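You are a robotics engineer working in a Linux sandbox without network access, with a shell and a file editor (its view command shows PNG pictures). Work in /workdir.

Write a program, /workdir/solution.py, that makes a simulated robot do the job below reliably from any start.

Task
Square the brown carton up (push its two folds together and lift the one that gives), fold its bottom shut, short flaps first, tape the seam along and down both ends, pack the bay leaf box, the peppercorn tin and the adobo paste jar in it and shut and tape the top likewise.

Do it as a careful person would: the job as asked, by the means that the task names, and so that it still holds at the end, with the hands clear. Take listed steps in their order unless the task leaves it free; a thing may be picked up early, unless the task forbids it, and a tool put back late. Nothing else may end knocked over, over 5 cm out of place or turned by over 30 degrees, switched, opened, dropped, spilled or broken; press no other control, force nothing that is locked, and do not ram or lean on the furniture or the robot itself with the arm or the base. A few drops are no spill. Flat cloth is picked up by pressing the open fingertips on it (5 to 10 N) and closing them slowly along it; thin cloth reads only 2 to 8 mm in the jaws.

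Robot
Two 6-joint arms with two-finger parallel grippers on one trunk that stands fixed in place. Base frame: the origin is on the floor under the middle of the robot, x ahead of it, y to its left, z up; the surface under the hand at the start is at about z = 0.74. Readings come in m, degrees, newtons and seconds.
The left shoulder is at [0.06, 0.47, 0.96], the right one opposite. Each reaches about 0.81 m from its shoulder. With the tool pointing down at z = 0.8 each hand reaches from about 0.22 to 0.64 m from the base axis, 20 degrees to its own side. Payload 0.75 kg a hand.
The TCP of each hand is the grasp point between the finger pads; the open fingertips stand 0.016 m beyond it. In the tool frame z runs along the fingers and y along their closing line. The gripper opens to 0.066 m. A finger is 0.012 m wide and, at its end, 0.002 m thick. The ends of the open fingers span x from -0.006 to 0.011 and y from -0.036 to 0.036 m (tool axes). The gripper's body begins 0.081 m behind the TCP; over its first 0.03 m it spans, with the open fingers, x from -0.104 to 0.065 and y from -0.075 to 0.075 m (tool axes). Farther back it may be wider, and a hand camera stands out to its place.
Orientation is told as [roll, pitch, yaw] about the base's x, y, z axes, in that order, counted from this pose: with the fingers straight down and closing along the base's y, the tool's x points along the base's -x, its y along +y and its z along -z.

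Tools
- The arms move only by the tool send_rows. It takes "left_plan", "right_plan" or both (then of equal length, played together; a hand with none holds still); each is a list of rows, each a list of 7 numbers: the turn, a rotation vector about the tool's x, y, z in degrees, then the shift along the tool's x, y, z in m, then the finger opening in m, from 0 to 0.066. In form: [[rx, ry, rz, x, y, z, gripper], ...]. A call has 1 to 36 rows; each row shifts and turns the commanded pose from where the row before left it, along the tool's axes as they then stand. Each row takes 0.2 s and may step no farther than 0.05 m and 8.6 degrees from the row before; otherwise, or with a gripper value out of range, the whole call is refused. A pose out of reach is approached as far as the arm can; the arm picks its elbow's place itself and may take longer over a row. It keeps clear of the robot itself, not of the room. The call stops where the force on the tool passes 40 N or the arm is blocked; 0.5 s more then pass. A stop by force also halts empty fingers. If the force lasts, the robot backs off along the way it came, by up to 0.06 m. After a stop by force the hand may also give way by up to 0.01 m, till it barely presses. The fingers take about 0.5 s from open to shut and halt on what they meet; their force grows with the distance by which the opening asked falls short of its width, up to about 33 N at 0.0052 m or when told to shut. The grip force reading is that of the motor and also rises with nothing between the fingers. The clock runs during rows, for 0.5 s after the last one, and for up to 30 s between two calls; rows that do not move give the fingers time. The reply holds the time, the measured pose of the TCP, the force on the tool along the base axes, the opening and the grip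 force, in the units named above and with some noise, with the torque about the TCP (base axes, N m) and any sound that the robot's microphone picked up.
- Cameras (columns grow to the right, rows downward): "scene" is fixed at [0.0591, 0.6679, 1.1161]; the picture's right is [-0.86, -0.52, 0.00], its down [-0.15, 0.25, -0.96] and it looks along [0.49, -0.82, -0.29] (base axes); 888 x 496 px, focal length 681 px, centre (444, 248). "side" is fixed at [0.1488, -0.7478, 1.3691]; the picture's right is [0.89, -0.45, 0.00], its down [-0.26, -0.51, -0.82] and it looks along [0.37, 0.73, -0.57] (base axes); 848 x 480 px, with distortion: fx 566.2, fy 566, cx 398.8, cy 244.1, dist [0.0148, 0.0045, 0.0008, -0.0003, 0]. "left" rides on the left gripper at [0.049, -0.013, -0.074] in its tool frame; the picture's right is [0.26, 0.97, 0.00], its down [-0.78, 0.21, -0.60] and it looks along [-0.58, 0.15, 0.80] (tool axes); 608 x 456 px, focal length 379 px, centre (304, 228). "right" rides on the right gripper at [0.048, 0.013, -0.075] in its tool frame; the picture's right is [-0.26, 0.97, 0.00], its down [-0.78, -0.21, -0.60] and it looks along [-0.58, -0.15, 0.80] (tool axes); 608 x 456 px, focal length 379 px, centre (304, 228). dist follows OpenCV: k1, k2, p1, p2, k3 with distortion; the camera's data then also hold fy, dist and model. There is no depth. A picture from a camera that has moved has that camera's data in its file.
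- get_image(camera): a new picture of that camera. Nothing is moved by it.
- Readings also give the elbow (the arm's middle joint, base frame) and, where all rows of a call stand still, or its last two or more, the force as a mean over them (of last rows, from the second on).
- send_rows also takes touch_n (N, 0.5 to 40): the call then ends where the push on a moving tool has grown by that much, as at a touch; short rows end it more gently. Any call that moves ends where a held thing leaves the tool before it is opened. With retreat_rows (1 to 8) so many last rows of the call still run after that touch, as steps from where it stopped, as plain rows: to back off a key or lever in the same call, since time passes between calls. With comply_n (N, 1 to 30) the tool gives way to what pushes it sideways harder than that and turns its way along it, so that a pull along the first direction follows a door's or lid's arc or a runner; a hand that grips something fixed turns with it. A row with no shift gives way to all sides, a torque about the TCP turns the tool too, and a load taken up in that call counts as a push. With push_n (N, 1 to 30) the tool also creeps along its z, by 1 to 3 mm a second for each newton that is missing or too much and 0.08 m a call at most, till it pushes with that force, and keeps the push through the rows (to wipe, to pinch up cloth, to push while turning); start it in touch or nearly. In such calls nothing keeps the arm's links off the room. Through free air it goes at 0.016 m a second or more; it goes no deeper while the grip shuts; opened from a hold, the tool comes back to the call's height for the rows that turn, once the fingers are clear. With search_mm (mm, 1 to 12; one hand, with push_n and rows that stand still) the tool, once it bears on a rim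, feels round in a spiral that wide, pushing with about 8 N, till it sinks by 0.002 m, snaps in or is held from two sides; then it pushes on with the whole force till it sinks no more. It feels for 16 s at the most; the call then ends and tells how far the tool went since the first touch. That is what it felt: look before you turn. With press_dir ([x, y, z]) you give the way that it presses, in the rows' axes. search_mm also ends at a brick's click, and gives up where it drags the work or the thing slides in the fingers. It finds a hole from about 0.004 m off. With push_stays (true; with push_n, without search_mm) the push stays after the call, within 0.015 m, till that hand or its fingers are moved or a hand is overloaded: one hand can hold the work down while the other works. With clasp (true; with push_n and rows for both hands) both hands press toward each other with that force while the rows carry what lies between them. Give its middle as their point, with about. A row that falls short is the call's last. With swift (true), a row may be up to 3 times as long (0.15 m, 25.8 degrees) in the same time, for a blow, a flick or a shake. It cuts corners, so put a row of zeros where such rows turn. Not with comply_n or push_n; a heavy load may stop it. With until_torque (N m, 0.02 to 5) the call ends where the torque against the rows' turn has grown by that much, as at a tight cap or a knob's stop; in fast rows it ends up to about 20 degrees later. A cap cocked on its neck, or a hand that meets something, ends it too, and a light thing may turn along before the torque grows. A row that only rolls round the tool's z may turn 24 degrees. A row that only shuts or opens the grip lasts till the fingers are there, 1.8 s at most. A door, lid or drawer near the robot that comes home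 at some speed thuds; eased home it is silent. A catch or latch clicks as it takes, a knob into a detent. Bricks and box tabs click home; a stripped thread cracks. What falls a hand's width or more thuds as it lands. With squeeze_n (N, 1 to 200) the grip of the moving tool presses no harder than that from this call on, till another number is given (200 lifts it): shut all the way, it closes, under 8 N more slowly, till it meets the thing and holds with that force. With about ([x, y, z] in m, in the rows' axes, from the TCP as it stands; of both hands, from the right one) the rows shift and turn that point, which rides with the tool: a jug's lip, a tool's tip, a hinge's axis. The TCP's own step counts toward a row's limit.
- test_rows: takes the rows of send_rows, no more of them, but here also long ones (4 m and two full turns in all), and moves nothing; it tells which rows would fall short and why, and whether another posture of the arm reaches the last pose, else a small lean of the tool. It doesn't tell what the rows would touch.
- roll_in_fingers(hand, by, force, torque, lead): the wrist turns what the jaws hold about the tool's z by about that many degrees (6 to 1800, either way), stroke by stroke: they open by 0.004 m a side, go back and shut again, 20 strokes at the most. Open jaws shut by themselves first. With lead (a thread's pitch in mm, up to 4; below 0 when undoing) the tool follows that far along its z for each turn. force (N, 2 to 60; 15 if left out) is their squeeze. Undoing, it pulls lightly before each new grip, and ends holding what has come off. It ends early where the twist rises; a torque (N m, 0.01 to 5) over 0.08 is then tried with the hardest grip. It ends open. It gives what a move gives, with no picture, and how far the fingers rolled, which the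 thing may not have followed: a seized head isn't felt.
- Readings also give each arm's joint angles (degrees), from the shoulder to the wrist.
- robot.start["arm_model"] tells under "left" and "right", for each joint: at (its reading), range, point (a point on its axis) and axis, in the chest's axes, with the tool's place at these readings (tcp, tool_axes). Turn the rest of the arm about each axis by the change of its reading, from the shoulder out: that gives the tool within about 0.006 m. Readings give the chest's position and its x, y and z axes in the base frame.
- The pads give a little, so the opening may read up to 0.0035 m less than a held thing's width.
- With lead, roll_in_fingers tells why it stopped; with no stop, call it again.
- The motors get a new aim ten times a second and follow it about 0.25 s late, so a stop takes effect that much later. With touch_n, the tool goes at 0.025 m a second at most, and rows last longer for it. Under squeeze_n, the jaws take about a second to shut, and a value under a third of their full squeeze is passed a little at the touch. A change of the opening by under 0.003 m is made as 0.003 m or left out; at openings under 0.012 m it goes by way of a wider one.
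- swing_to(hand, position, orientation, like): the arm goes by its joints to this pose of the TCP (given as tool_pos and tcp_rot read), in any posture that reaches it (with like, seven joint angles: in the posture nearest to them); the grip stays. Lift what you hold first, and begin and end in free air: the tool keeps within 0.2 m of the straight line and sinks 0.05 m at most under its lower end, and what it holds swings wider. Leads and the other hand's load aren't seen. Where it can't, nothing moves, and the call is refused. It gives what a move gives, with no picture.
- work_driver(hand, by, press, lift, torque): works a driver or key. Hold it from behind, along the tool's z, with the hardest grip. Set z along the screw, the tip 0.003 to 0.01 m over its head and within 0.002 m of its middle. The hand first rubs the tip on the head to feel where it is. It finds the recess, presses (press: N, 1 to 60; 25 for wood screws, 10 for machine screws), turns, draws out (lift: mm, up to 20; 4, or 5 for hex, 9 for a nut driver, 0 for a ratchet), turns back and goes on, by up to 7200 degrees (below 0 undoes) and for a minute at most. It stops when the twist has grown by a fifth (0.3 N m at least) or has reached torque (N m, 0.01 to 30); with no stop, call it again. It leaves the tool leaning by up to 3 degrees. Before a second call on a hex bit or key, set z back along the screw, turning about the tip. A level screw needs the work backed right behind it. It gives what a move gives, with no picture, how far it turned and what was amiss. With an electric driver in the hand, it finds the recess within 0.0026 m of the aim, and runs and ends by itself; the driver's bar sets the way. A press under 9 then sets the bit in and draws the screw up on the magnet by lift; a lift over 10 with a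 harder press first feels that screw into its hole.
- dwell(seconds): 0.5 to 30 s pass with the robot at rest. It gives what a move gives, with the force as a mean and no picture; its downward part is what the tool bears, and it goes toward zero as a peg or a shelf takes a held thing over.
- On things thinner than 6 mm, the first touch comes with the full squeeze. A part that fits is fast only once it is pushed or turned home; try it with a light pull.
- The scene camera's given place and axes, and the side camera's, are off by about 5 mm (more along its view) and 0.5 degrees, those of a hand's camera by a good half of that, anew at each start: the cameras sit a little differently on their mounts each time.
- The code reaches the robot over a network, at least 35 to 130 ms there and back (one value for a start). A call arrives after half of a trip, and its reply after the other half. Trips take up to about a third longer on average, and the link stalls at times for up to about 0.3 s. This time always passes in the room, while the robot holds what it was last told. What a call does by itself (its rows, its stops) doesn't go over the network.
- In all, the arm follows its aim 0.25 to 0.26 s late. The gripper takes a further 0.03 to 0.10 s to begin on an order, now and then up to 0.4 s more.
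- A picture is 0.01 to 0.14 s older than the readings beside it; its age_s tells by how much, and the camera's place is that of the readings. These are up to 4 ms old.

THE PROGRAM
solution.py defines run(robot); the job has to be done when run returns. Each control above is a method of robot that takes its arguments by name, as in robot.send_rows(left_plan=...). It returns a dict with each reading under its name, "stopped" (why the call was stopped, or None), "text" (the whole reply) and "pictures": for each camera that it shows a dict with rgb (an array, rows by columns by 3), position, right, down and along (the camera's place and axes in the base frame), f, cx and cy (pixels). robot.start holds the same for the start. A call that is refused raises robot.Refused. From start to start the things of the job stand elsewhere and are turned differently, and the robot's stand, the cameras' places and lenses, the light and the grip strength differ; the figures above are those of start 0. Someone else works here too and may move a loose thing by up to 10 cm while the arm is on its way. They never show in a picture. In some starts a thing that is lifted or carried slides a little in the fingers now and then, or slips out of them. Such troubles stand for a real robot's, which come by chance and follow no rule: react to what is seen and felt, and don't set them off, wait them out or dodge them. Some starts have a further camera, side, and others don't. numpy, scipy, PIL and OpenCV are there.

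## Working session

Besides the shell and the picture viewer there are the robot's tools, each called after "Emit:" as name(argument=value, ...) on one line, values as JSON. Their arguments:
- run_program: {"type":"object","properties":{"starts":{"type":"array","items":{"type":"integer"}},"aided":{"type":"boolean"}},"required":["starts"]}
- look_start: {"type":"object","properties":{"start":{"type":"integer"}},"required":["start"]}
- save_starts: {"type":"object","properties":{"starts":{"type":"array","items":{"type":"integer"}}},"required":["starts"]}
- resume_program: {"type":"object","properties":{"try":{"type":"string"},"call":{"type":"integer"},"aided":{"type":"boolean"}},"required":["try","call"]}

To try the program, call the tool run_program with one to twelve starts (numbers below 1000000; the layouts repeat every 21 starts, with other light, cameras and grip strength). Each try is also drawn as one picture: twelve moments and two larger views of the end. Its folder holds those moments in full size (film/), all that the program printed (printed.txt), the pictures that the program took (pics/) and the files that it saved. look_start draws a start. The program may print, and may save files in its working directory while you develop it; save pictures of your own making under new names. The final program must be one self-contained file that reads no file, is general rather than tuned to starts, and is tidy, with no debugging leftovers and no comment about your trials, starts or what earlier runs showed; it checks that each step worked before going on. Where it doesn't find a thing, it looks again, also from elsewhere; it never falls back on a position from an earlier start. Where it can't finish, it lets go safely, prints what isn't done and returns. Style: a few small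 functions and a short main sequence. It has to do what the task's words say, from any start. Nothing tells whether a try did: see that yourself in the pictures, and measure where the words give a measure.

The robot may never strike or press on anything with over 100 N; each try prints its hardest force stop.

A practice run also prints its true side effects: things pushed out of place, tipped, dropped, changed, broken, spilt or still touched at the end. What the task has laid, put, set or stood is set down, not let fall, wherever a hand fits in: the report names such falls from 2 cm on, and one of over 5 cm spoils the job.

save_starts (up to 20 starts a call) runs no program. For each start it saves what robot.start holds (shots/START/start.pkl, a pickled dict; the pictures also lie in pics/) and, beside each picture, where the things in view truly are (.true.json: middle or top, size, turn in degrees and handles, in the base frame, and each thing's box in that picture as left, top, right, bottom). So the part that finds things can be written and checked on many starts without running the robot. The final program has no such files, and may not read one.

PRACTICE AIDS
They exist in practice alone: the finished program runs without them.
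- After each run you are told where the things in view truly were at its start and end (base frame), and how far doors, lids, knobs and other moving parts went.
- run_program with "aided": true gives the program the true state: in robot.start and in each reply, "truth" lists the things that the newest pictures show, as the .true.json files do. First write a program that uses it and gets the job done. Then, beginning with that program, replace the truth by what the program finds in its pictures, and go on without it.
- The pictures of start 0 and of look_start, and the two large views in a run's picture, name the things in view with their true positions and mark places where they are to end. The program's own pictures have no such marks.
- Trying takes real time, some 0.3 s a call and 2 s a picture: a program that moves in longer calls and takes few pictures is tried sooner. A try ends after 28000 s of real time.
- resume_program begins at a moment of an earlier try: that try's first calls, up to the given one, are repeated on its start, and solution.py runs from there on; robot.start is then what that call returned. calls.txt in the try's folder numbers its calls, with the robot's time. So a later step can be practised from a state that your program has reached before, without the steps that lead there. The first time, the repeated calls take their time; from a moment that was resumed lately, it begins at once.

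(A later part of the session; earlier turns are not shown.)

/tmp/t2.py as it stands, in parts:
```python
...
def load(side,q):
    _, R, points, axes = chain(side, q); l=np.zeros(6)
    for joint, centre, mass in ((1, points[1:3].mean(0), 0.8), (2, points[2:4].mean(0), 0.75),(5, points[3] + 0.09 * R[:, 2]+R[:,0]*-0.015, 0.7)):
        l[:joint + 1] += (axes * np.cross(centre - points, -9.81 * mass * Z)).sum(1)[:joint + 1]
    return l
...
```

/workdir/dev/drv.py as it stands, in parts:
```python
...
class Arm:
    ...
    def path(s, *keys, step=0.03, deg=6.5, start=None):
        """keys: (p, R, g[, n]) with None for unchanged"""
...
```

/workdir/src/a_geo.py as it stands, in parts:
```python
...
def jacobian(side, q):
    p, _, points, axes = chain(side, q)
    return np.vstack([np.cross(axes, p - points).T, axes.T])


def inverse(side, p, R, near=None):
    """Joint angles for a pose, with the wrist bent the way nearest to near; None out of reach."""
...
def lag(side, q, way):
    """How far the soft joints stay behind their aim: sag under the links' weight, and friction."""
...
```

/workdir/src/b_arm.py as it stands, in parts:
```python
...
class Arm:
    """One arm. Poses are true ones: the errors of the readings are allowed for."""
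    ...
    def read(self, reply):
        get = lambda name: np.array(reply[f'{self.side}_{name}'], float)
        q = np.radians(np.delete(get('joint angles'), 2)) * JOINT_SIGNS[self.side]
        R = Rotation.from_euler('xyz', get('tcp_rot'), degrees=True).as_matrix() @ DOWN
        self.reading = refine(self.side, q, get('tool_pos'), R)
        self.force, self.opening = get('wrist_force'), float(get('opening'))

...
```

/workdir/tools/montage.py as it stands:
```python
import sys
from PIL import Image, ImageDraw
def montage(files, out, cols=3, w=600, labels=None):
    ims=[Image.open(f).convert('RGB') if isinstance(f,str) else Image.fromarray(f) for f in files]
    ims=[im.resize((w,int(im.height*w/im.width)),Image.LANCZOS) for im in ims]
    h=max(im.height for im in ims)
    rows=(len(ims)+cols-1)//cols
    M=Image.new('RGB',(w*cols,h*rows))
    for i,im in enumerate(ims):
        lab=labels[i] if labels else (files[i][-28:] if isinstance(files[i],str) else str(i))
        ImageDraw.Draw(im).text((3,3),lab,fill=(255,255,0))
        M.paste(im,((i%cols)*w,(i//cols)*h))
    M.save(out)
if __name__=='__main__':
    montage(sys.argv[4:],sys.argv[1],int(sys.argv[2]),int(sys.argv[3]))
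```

View /workdir/view/b.png

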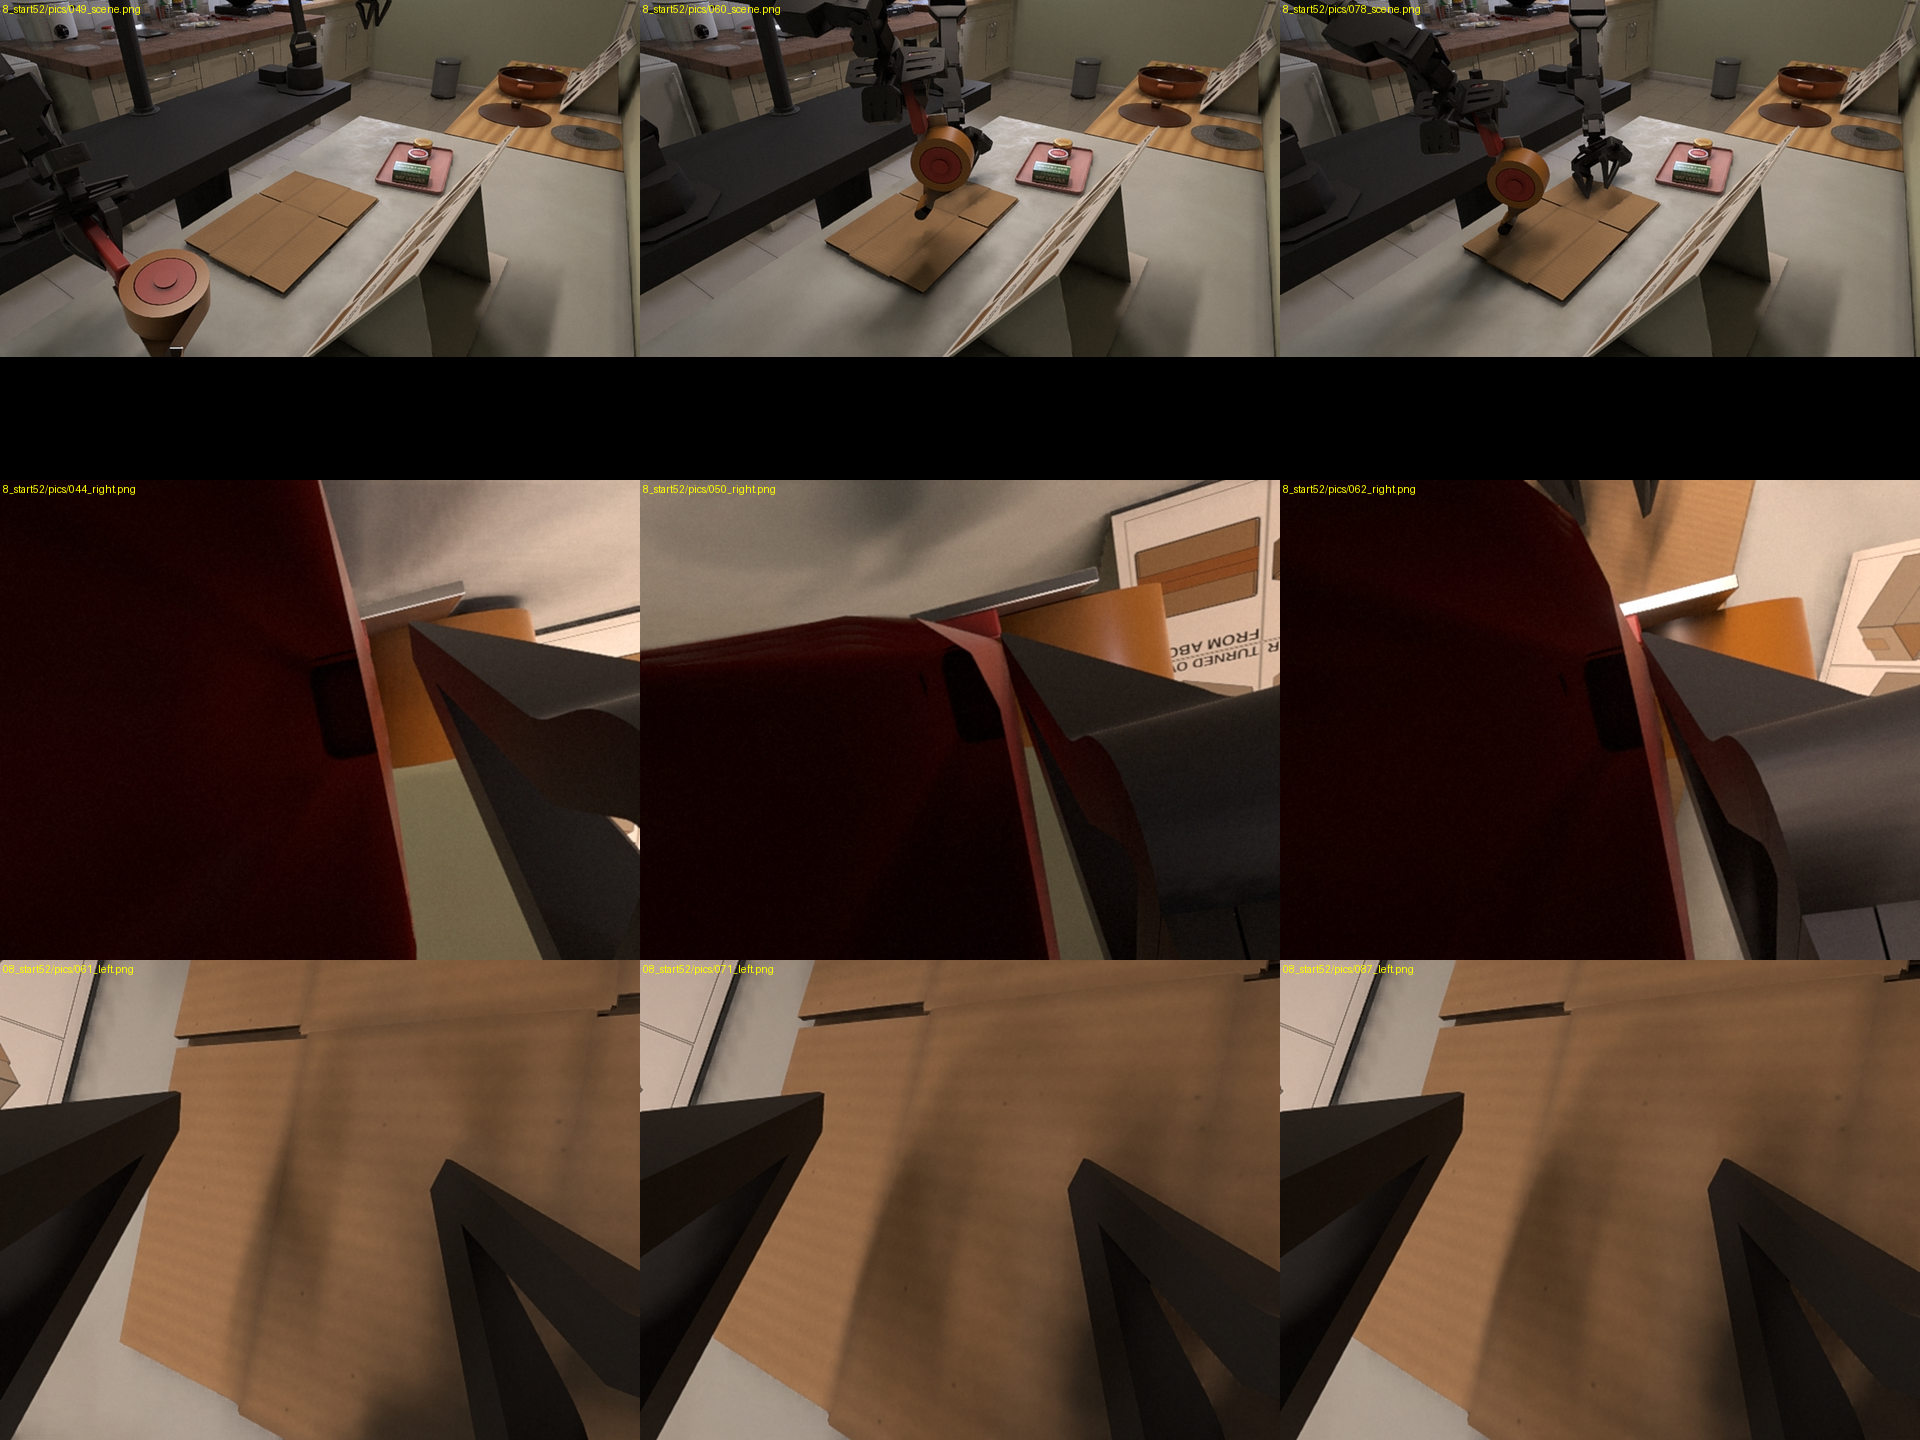

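```bash
cd /workdir; python3 - <<'E'
from PIL import Image
import glob
f=sorted(glob.glob('runs/008_start52/pics/*scene.png')); g=sorted(glob.glob('runs/008_start52/pics/*side.png'))
import sys; sys.path.insert(0,'tools'); from montage import montage; import numpy as np
montage([np.array(Image.open(x).convert('RGB').crop((230,180,560,420))) for x in f[-2:]]+[g[-2],g[-1]],'view/a.png',2,700)
E
cat > /tmp/t.py <<'E'
exec(open('/workdir/tools/lib.py').read())
for grp in ((5,26),(10,31),(16,),(18,),(6,27,48),(8,)):
  for h in ('left','right'):
    D=[];T=[];Q=[]
    for s in grp:
        L=pickle.load(open(f'runs/008_start{s}/log.pkl','rb'))
        for e in L[1:]:
            if e['name']!='send_rows' or e['rep']['stopped']: continue
            a=Arm(h,e['rep']); q=a.reading; qc=inverse(h,*e['arms'][h]['aim'],q)
            if qc is None or abs(q[4])<0.3: continue
            D.append(qc-q); T.append(-jacobian(h,q).T@np.r_[e['rep'][h+'_wrist_force'],e['rep'][h+'_moment']]); Q.append(lag(h,q,np.zeros(6)))
    D,T,Q=map(np.array,(D,T,Q)); out=[]
    for j in range(6):
        A=np.column_stack([T[:,j],-Q[:,j]]); c=np.linalg.lstsq(A,D[:,j],rcond=None)[0]; out.append(f"{1/c[0]:5.1f} g{c[1]:.2f} r{np.degrees((D[:,j]-A@c).std()):.2f}")
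    print(grp,h,' | '.join(out))
E
python3 /tmp/t.py
```

```text
(5, 26) left 1979.0 g0.00 r0.27 | 154.7 g0.91 r0.49 | 293.2 g0.67 r0.29 | -165.3 g4.35 r0.45 | 580.1 g4.27 r0.34 | -41.3 g0.00 r0.50
(5, 26) right 115.3 g0.00 r0.47 | 147.0 g1.46 r0.58 | 315.9 g-0.36 r0.32 |  98.8 g3.00 r0.28 | 1031.3 g-1.98 r0.36 | -55.5 g0.00 r0.30
(10, 31) left  78.7 g0.00 r0.45 | 138.2 g0.71 r0.55 | 404.7 g1.00 r0.22 |  81.2 g1.60 r0.23 | 443.0 g5.49 r0.27 | 154.3 g0.00 r0.29
(10, 31) right  71.1 g0.00 r0.46 | 158.7 g0.43 r0.48 | 276.0 g0.35 r0.25 | 101.8 g3.15 r0.27 | 314.1 g-2.25 r0.29 | -14.8 g0.00 r0.41
(16,) left  81.6 g0.00 r0.61 | 159.5 g1.10 r0.37 | 304.7 g0.98 r0.17 |  83.8 g1.85 r0.25 | 448.5 g6.97 r0.20 |  43.1 g0.00 r0.30
(16,) right  71.3 g0.00 r0.38 | 146.4 g0.73 r0.40 | 434.8 g2.84 r0.23 | 16744.3 g-1.53 r0.42 | 206.4 g3.94 r0.44 | -15.0 g0.00 r0.54
(18,) left 181.6 g0.00 r0.39 | 200.7 g1.08 r0.43 | 516.2 g0.75 r0.40 | 139.5 g3.66 r0.58 | 302.8 g6.12 r0.31 | -19.7 g0.00 r0.68
(18,) right 107.8 g0.00 r0.54 | 139.8 g1.46 r0.55 | 619.8 g-0.42 r0.24 | 104.1 g2.86 r0.26 | 379.0 g-1.68 r0.28 | 157.2 g0.00 r0.31
(6, 27, 48) left 160.2 g0.00 r0.36 | 136.6 g1.00 r0.50 | 433.9 g0.91 r0.38 | 120.2 g3.26 r0.27 | 990.8 g5.57 r0.28 |  85.0 g0.00 r0.31
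(6, 27, 48) right 155.2 g0.00 r0.53 | 189.7 g0.78 r0.45 | 333.1 g0.90 r0.25 |  79.0 g0.38 r0.40 | 812.7 g0.67 r0.31 |  10.3 g0.00 r0.41
(8,) left -2476.9 g0.00 r0.12 | 158.4 g0.95 r0.31 | 213.9 g0.54 r0.20 | 212.6 g6.79 r0.24 | -612.6 g-0.18 r0.21 |  -6.4 g0.00 r0.43
(8,) right 830.0 g0.00 r0.49 | 208.0 g0.76 r0.39 | 193.1 g-0.02 r0.35 |  71.2 g1.95 r0.47 | 500.4 g0.40 r0.32 |   9.2 g0.00 r0.49
```

View /workdir/view/a.png

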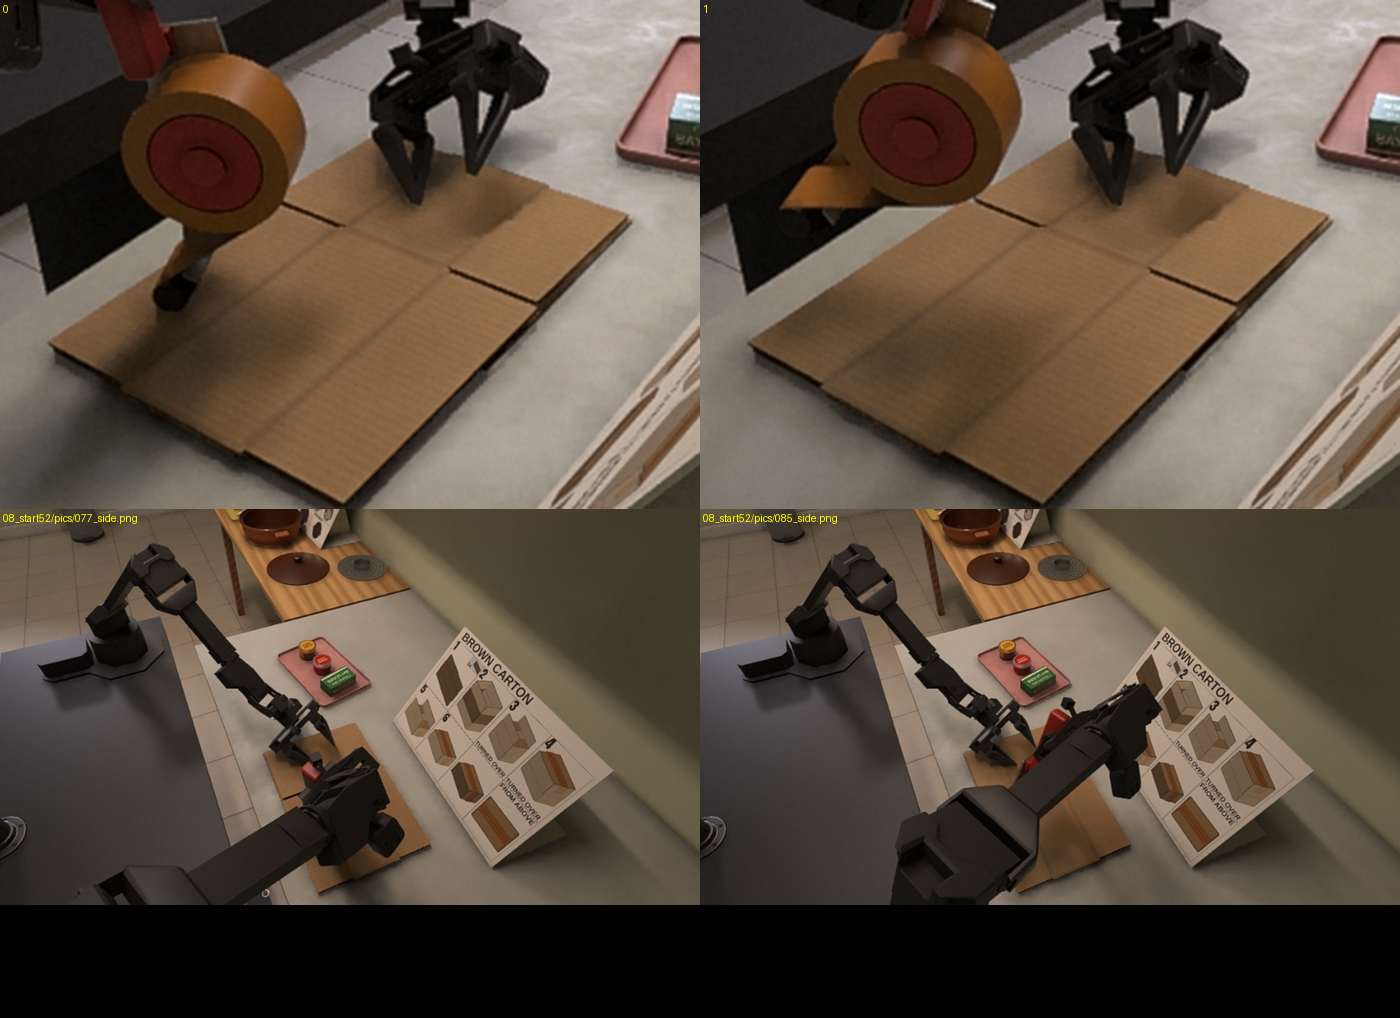

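```bash
cd /workdir && ls && ls src dev tools runs && wc -l src/*.py dev/*.py && cat src/a_geo.py src/b_arm.py
```

```text
calib1.pkl
dev
mk.sh
pics
runs
shots
solution.py
src
start0
tools
view
dev:
core.py
drv.py
drv0.py
e1.py
e2.py
e3.py
e4.py
harness.py
lib0.py

runs:
002_start1
003_start6
004_start10
004_start18
004_start6
005_start6
006_start6
008_start10
008_start16
008_start18
008_start20
008_start26
008_start27
008_start31
008_start48
008_start5
008_start52
008_start6
008_start8

src:
a_geo.py
b_arm.py
c_see.py
d_survey.py

tools:
calib1.py
calib2.py
calib3.py
calib4.py
common.py
dry.py
layouts.py
lib.py
montage.py
pickviews.py
servo1.py
  143 src/a_geo.py
  119 src/b_arm.py
  192 src/c_see.py
   40 src/d_survey.py
   51 dev/core.py
  105 dev/drv.py
   40 dev/drv0.py
   24 dev/e1.py
   26 dev/e2.py
   19 dev/e3.py
   72 dev/e4.py
   52 dev/harness.py
   17 dev/lib0.py
  900 total
import math

import cv2
import numpy as np
from scipy.ndimage import map_coordinates
from scipy.optimize import least_squares
from scipy.spatial.transform import Rotation

X, Y, Z = np.eye(3)
TABLE = 0.74
OPEN = 0.066


class Trouble(Exception):
    """A step cannot be finished."""


# ---------------------------------------------------------------- geometry

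def V(*values):
    return np.array(values, float)


def unit(v):
    return np.asarray(v, float) / np.linalg.norm(v)


def spin(vector):
    """Rotation matrix of a rotation vector in radians."""
    return Rotation.from_rotvec(vector).as_matrix()


def turn(axis, degrees):
    return spin(unit(axis) * math.radians(degrees))


def rotvec(R):
    return Rotation.from_matrix(R).as_rotvec()


def angle_between(A, B):
    return math.degrees(math.acos(min(1, max(-1, (np.sum(A * B) - 1) / 2))))


def frame(z, x):
    """Axes whose z is given and whose x is as near to the given one as can be."""
    z = unit(z)
    x = unit(x - z * (x @ z))
    return np.column_stack([x, np.cross(z, x), z])


def rx(a):
    c, s = math.cos(a), math.sin(a)
    return np.array([[1, 0, 0], [0, c, -s], [0, s, c]])


def ry(a):
    c, s = math.cos(a), math.sin(a)
    return np.array([[c, 0, s], [0, 1, 0], [-s, 0, c]])


def rz(a):
    c, s = math.cos(a), math.sin(a)
    return np.array([[c, -s, 0], [s, c, 0], [0, 0, 1]])


def sind(degrees):
    return math.sin(math.radians(degrees))


def cosd(degrees):
    return math.cos(math.radians(degrees))


# ---------------------------------------------------------------- kinematics

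DOWN = np.diag([-1.0, 1.0, -1.0])
SHOULDER = {'left': V(0.06, 0.47, 0.96), 'right': V(0.06, -0.47, 0.96)}
JOINT_SIGNS = {'left': V(-1, 1, 1, -1, 1, -1), 'right': V(1, 1, 1, 1, 1, 1)}
JOINT_MIN = np.radians([-172, -102, 4, -170, -102, -170])
JOINT_MAX = np.radians([172, 68, 175, 170, 123, 170])
UPPER_ARM, FOREARM, HAND = V(0.06, 0, 0.3), 0.3, 0.1997
FLANGE = np.array([[0, 0, 1.0], [0, 1, 0], [-1, 0, 0]])


def chain(side, q):
    """The tool's place and axes, and a point on each joint's axis with its direction."""
    R1 = rz(q[0])
    R3 = R1 @ ry(q[1] + q[2] - math.pi / 2)
    R4 = R3 @ rx(q[3])
    R6 = R4 @ ry(q[4]) @ rx(q[5])
    shoulder = SHOULDER[side]
    elbow = shoulder + R1 @ ry(q[1]) @ UPPER_ARM
    wrist = elbow + R3[:, 0] * FOREARM
    points = np.array([shoulder, shoulder, elbow, wrist, wrist, wrist])
    axes = np.array([Z, R1[:, 1], R1[:, 1], R3[:, 0], R4[:, 1], R6[:, 0]])
    return wrist + R6[:, 0] * HAND, R6 @ FLANGE, points, axes


def forward(side, q):
    return chain(side, q)[:2]


def jacobian(side, q):
    p, _, points, axes = chain(side, q)
    return np.vstack([np.cross(axes, p - points).T, axes.T])


def inverse(side, p, R, near=None):
    """Joint angles for a pose, with the wrist bent the way nearest to near; None out of reach."""
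    d = p - R[:, 2] * HAND - SHOULDER[side]
    span, upper = np.linalg.norm(d), np.linalg.norm(UPPER_ARM)
    if not 0.1 < span < upper + FOREARM - 0.004:
        return None
    crank = math.atan2(UPPER_ARM[0], UPPER_ARM[2])
    rise = math.acos((upper ** 2 + span ** 2 - FOREARM ** 2) / (2 * upper * span))
    bend = math.acos((span ** 2 - upper ** 2 - FOREARM ** 2) / (2 * upper * FOREARM))
    arm = [math.atan2(d[1], d[0]), math.atan2(math.hypot(d[0], d[1]), d[2]) - rise - crank, bend + crank]
    M = (rz(arm[0]) @ ry(arm[1] + arm[2] - math.pi / 2)).T @ R @ FLANGE.T
    ways = [V(*arm, math.atan2(s * M[1, 0], -s * M[2, 0]), s * math.acos(min(1, max(-1, M[0, 0]))),
              math.atan2(s * M[0, 1], s * M[0, 2])) for s in (1, -1)]
    q = ways[0] if near is None else min(ways, key=lambda way: np.abs(way - near).sum())
    return q if np.all(q > JOINT_MIN) and np.all(q < JOINT_MAX) else None


def refine(side, q, p, R):
    """Joint angles close to q that agree with a finely measured pose."""
    p0, R0 = forward(side, q)
    J = jacobian(side, q) * V(1, 1, 1, 0.1, 0.1, 0.1)[:, None]
    return q + np.linalg.solve(J.T @ J + 1e-4 * np.eye(6), J.T @ np.r_[p - p0, 0.1 * rotvec(R @ R0.T)])


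def lag(side, q, way):
    """How far the soft joints stay behind their aim: sag under the links' weight, and friction."""
    _, R, points, axes = chain(side, q)
    load = np.zeros(6)
    for joint, centre, mass in ((1, points[1:3].mean(0), 0.8), (2, points[2:4].mean(0), 0.75),
                                (5, points[3] + 0.09 * R[:, 2], 0.7)):
        load[:joint + 1] += (axes * np.cross(centre - points, -9.81 * mass * Z)).sum(1)[:joint + 1]
    friction = V(0.1, 0.25 + 0.085 * abs(load[1]), 0.45, 0.33, 0.3, 0.25)
    return np.radians(V(0, 0.13, 0.1, 0.4, 0.35, 0) * load - way * friction)


# ---------------------------------------------------------------- arms

class Arm:
    """One arm. Poses are true ones: the errors of the readings are allowed for."""

    def __init__(self, side, reply):
        self.side = side
        self.errors = np.zeros(12)      # joint offsets, then shift and turn of the camera on its mount
        self.way = np.zeros(6)          # the direction in which each joint last moved
        self.trim = np.zeros(6)         # measured correction of the commanded pose
        self.grip = OPEN
        self.read(reply)
        self.aim = (forward(side, self.reading)[0] + V(0.001, 0, 0.0055), DOWN)
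        self.target = self.reading.copy()

    def read(self, reply):
        get = lambda name: np.array(reply[f'{self.side}_{name}'], float)
        q = np.radians(np.delete(get('joint angles'), 2)) * JOINT_SIGNS[self.side]
        R = Rotation.from_euler('xyz', get('tcp_rot'), degrees=True).as_matrix() @ DOWN
        self.reading = refine(self.side, q, get('tool_pos'), R)
        self.force, self.opening = get('wrist_force'), float(get('opening'))

    @property
    def at(self):
        return forward(self.side, self.reading + self.errors[:6])

    @property
    def goal(self):
        return forward(self.side, self.target + self.errors[:6])

    def solve(self, p, R, near=None):
        q = inverse(self.side, p, R, self.target + self.errors[:6] if near is None else near)
        if q is None:
            raise Trouble(f'the {self.side} hand cannot reach {np.round(p, 3)}')
        return q

    def row(self, p, R, grip):
        """The row that takes the commanded pose to where it must be for the hand to get to p, R."""
        q = self.solve(p, R) - self.errors[:6]
        self.way = np.clip(self.way + (q - self.target) / math.radians(0.4), -1, 1)
        self.target, self.grip = q, grip
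        p, R = forward(self.side, q - lag(self.side, q, self.way))
        p0, R0 = self.aim
        twist = np.degrees(rotvec(R0.T @ spin(self.trim[3:]) @ R))
        shift = R0.T @ (p + self.trim[:3] - p0)
        twist *= min(1, 8.5 / (np.linalg.norm(twist) + 1e-9))
        shift *= min(1, 0.049 / (np.linalg.norm(shift) + 1e-9))
        self.aim = (p0 + R0 @ shift, R0 @ spin(np.radians(twist)))
        return [float(value) for value in (*twist, *shift, grip)]

    def halted(self):
        """After a stop the commanded pose is the measured one."""
        self.target = self.reading.copy()
        self.aim = forward(self.side, self.target - lag(self.side, self.target, self.way))
        self.trim[:] = 0

    def line(self, *keys, step=0.03, after=None):
        """Poses along straight lines through keys (place, axes, opening); None keeps a value."""
        poses = list(after or [])
        p0, R0, g0 = poses[-1] if poses else (*self.goal, self.grip)
        for key in keys:
            p1, R1, g1 = (old if new is None else new for new, old in zip((*key, None, None), (p0, R0, g0)))
            twist = rotvec(R0.T @ R1)
            n = max(1, math.ceil(np.linalg.norm(p1 - p0) / step - 1e-6), math.ceil(angle_between(R0, R1) / 6.5))
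            poses += [(p0 + (p1 - p0) * i / n, R0 @ spin(twist * i / n), g1) for i in range(1, n + 1)]
            p0, R0, g0 = p1, R1, g1
        return poses

    def swing(self, p, R, grip=None, near=None):
        """Poses along an even move of the joints."""
        q0, q1 = self.target + self.errors[:6], self.solve(p, R, near)
        fine = [forward(self.side, q0 + (q1 - q0) * t) for t in np.linspace(0, 1, 41)]
        pace = [max(np.linalg.norm(a[0] - b[0]) / 0.035, angle_between(a[1], b[1]) / 7) for a, b in zip(fine, fine[1:])]
        n = max(1, math.ceil(max(pace) * 40))
        return [(*forward(self.side, q0 + (q1 - q0) * i / n), self.grip if grip is None else grip)
                for i in range(1, n + 1)]


class Rig:
    """Both arms and their cameras."""

    def __init__(self, robot):
        self.robot = robot
        self.left, self.right = Arm('left', robot.start), Arm('right', robot.start)

    def move(self, left=None, right=None, **options):
        """Plays lists of poses; returns why they were stopped, or None."""
        paths = {arm: path for arm, path in ((self.left, left), (self.right, right)) if path}
        count = max(map(len, paths.values()))
        for first in range(0, count, 36):
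            rows = range(first, min(count, first + 36))
            plans = {arm.side + '_plan': [arm.row(*path[min(i, len(path) - 1)]) for i in rows]
                     for arm, path in paths.items()}
            reply = self.robot.send_rows(**plans, **options)
            self.left.read(reply)
            self.right.read(reply)
            if reply['stopped']:
                for arm in paths:
                    arm.halted()
                return reply['stopped']
        return None

    def settle(self, *arms, within=0.0015):
        """Corrects hands in free air till they are where they were sent."""
        for _ in range(3):
            again = {}
            for arm in arms:
                (p, R), (p1, R1) = arm.goal, arm.at
                if np.linalg.norm(p - p1) > within:
                    arm.trim += np.r_[p - p1, 0.5 * rotvec(R @ R1.T)]
                    again[arm.side] = [(p, R, arm.grip)]
            if not again:
                break
            self.move(**again)

    def look(self, arm):
        return View(arm, self.robot.get_image(camera=arm.side)['pictures'][arm.side])
```

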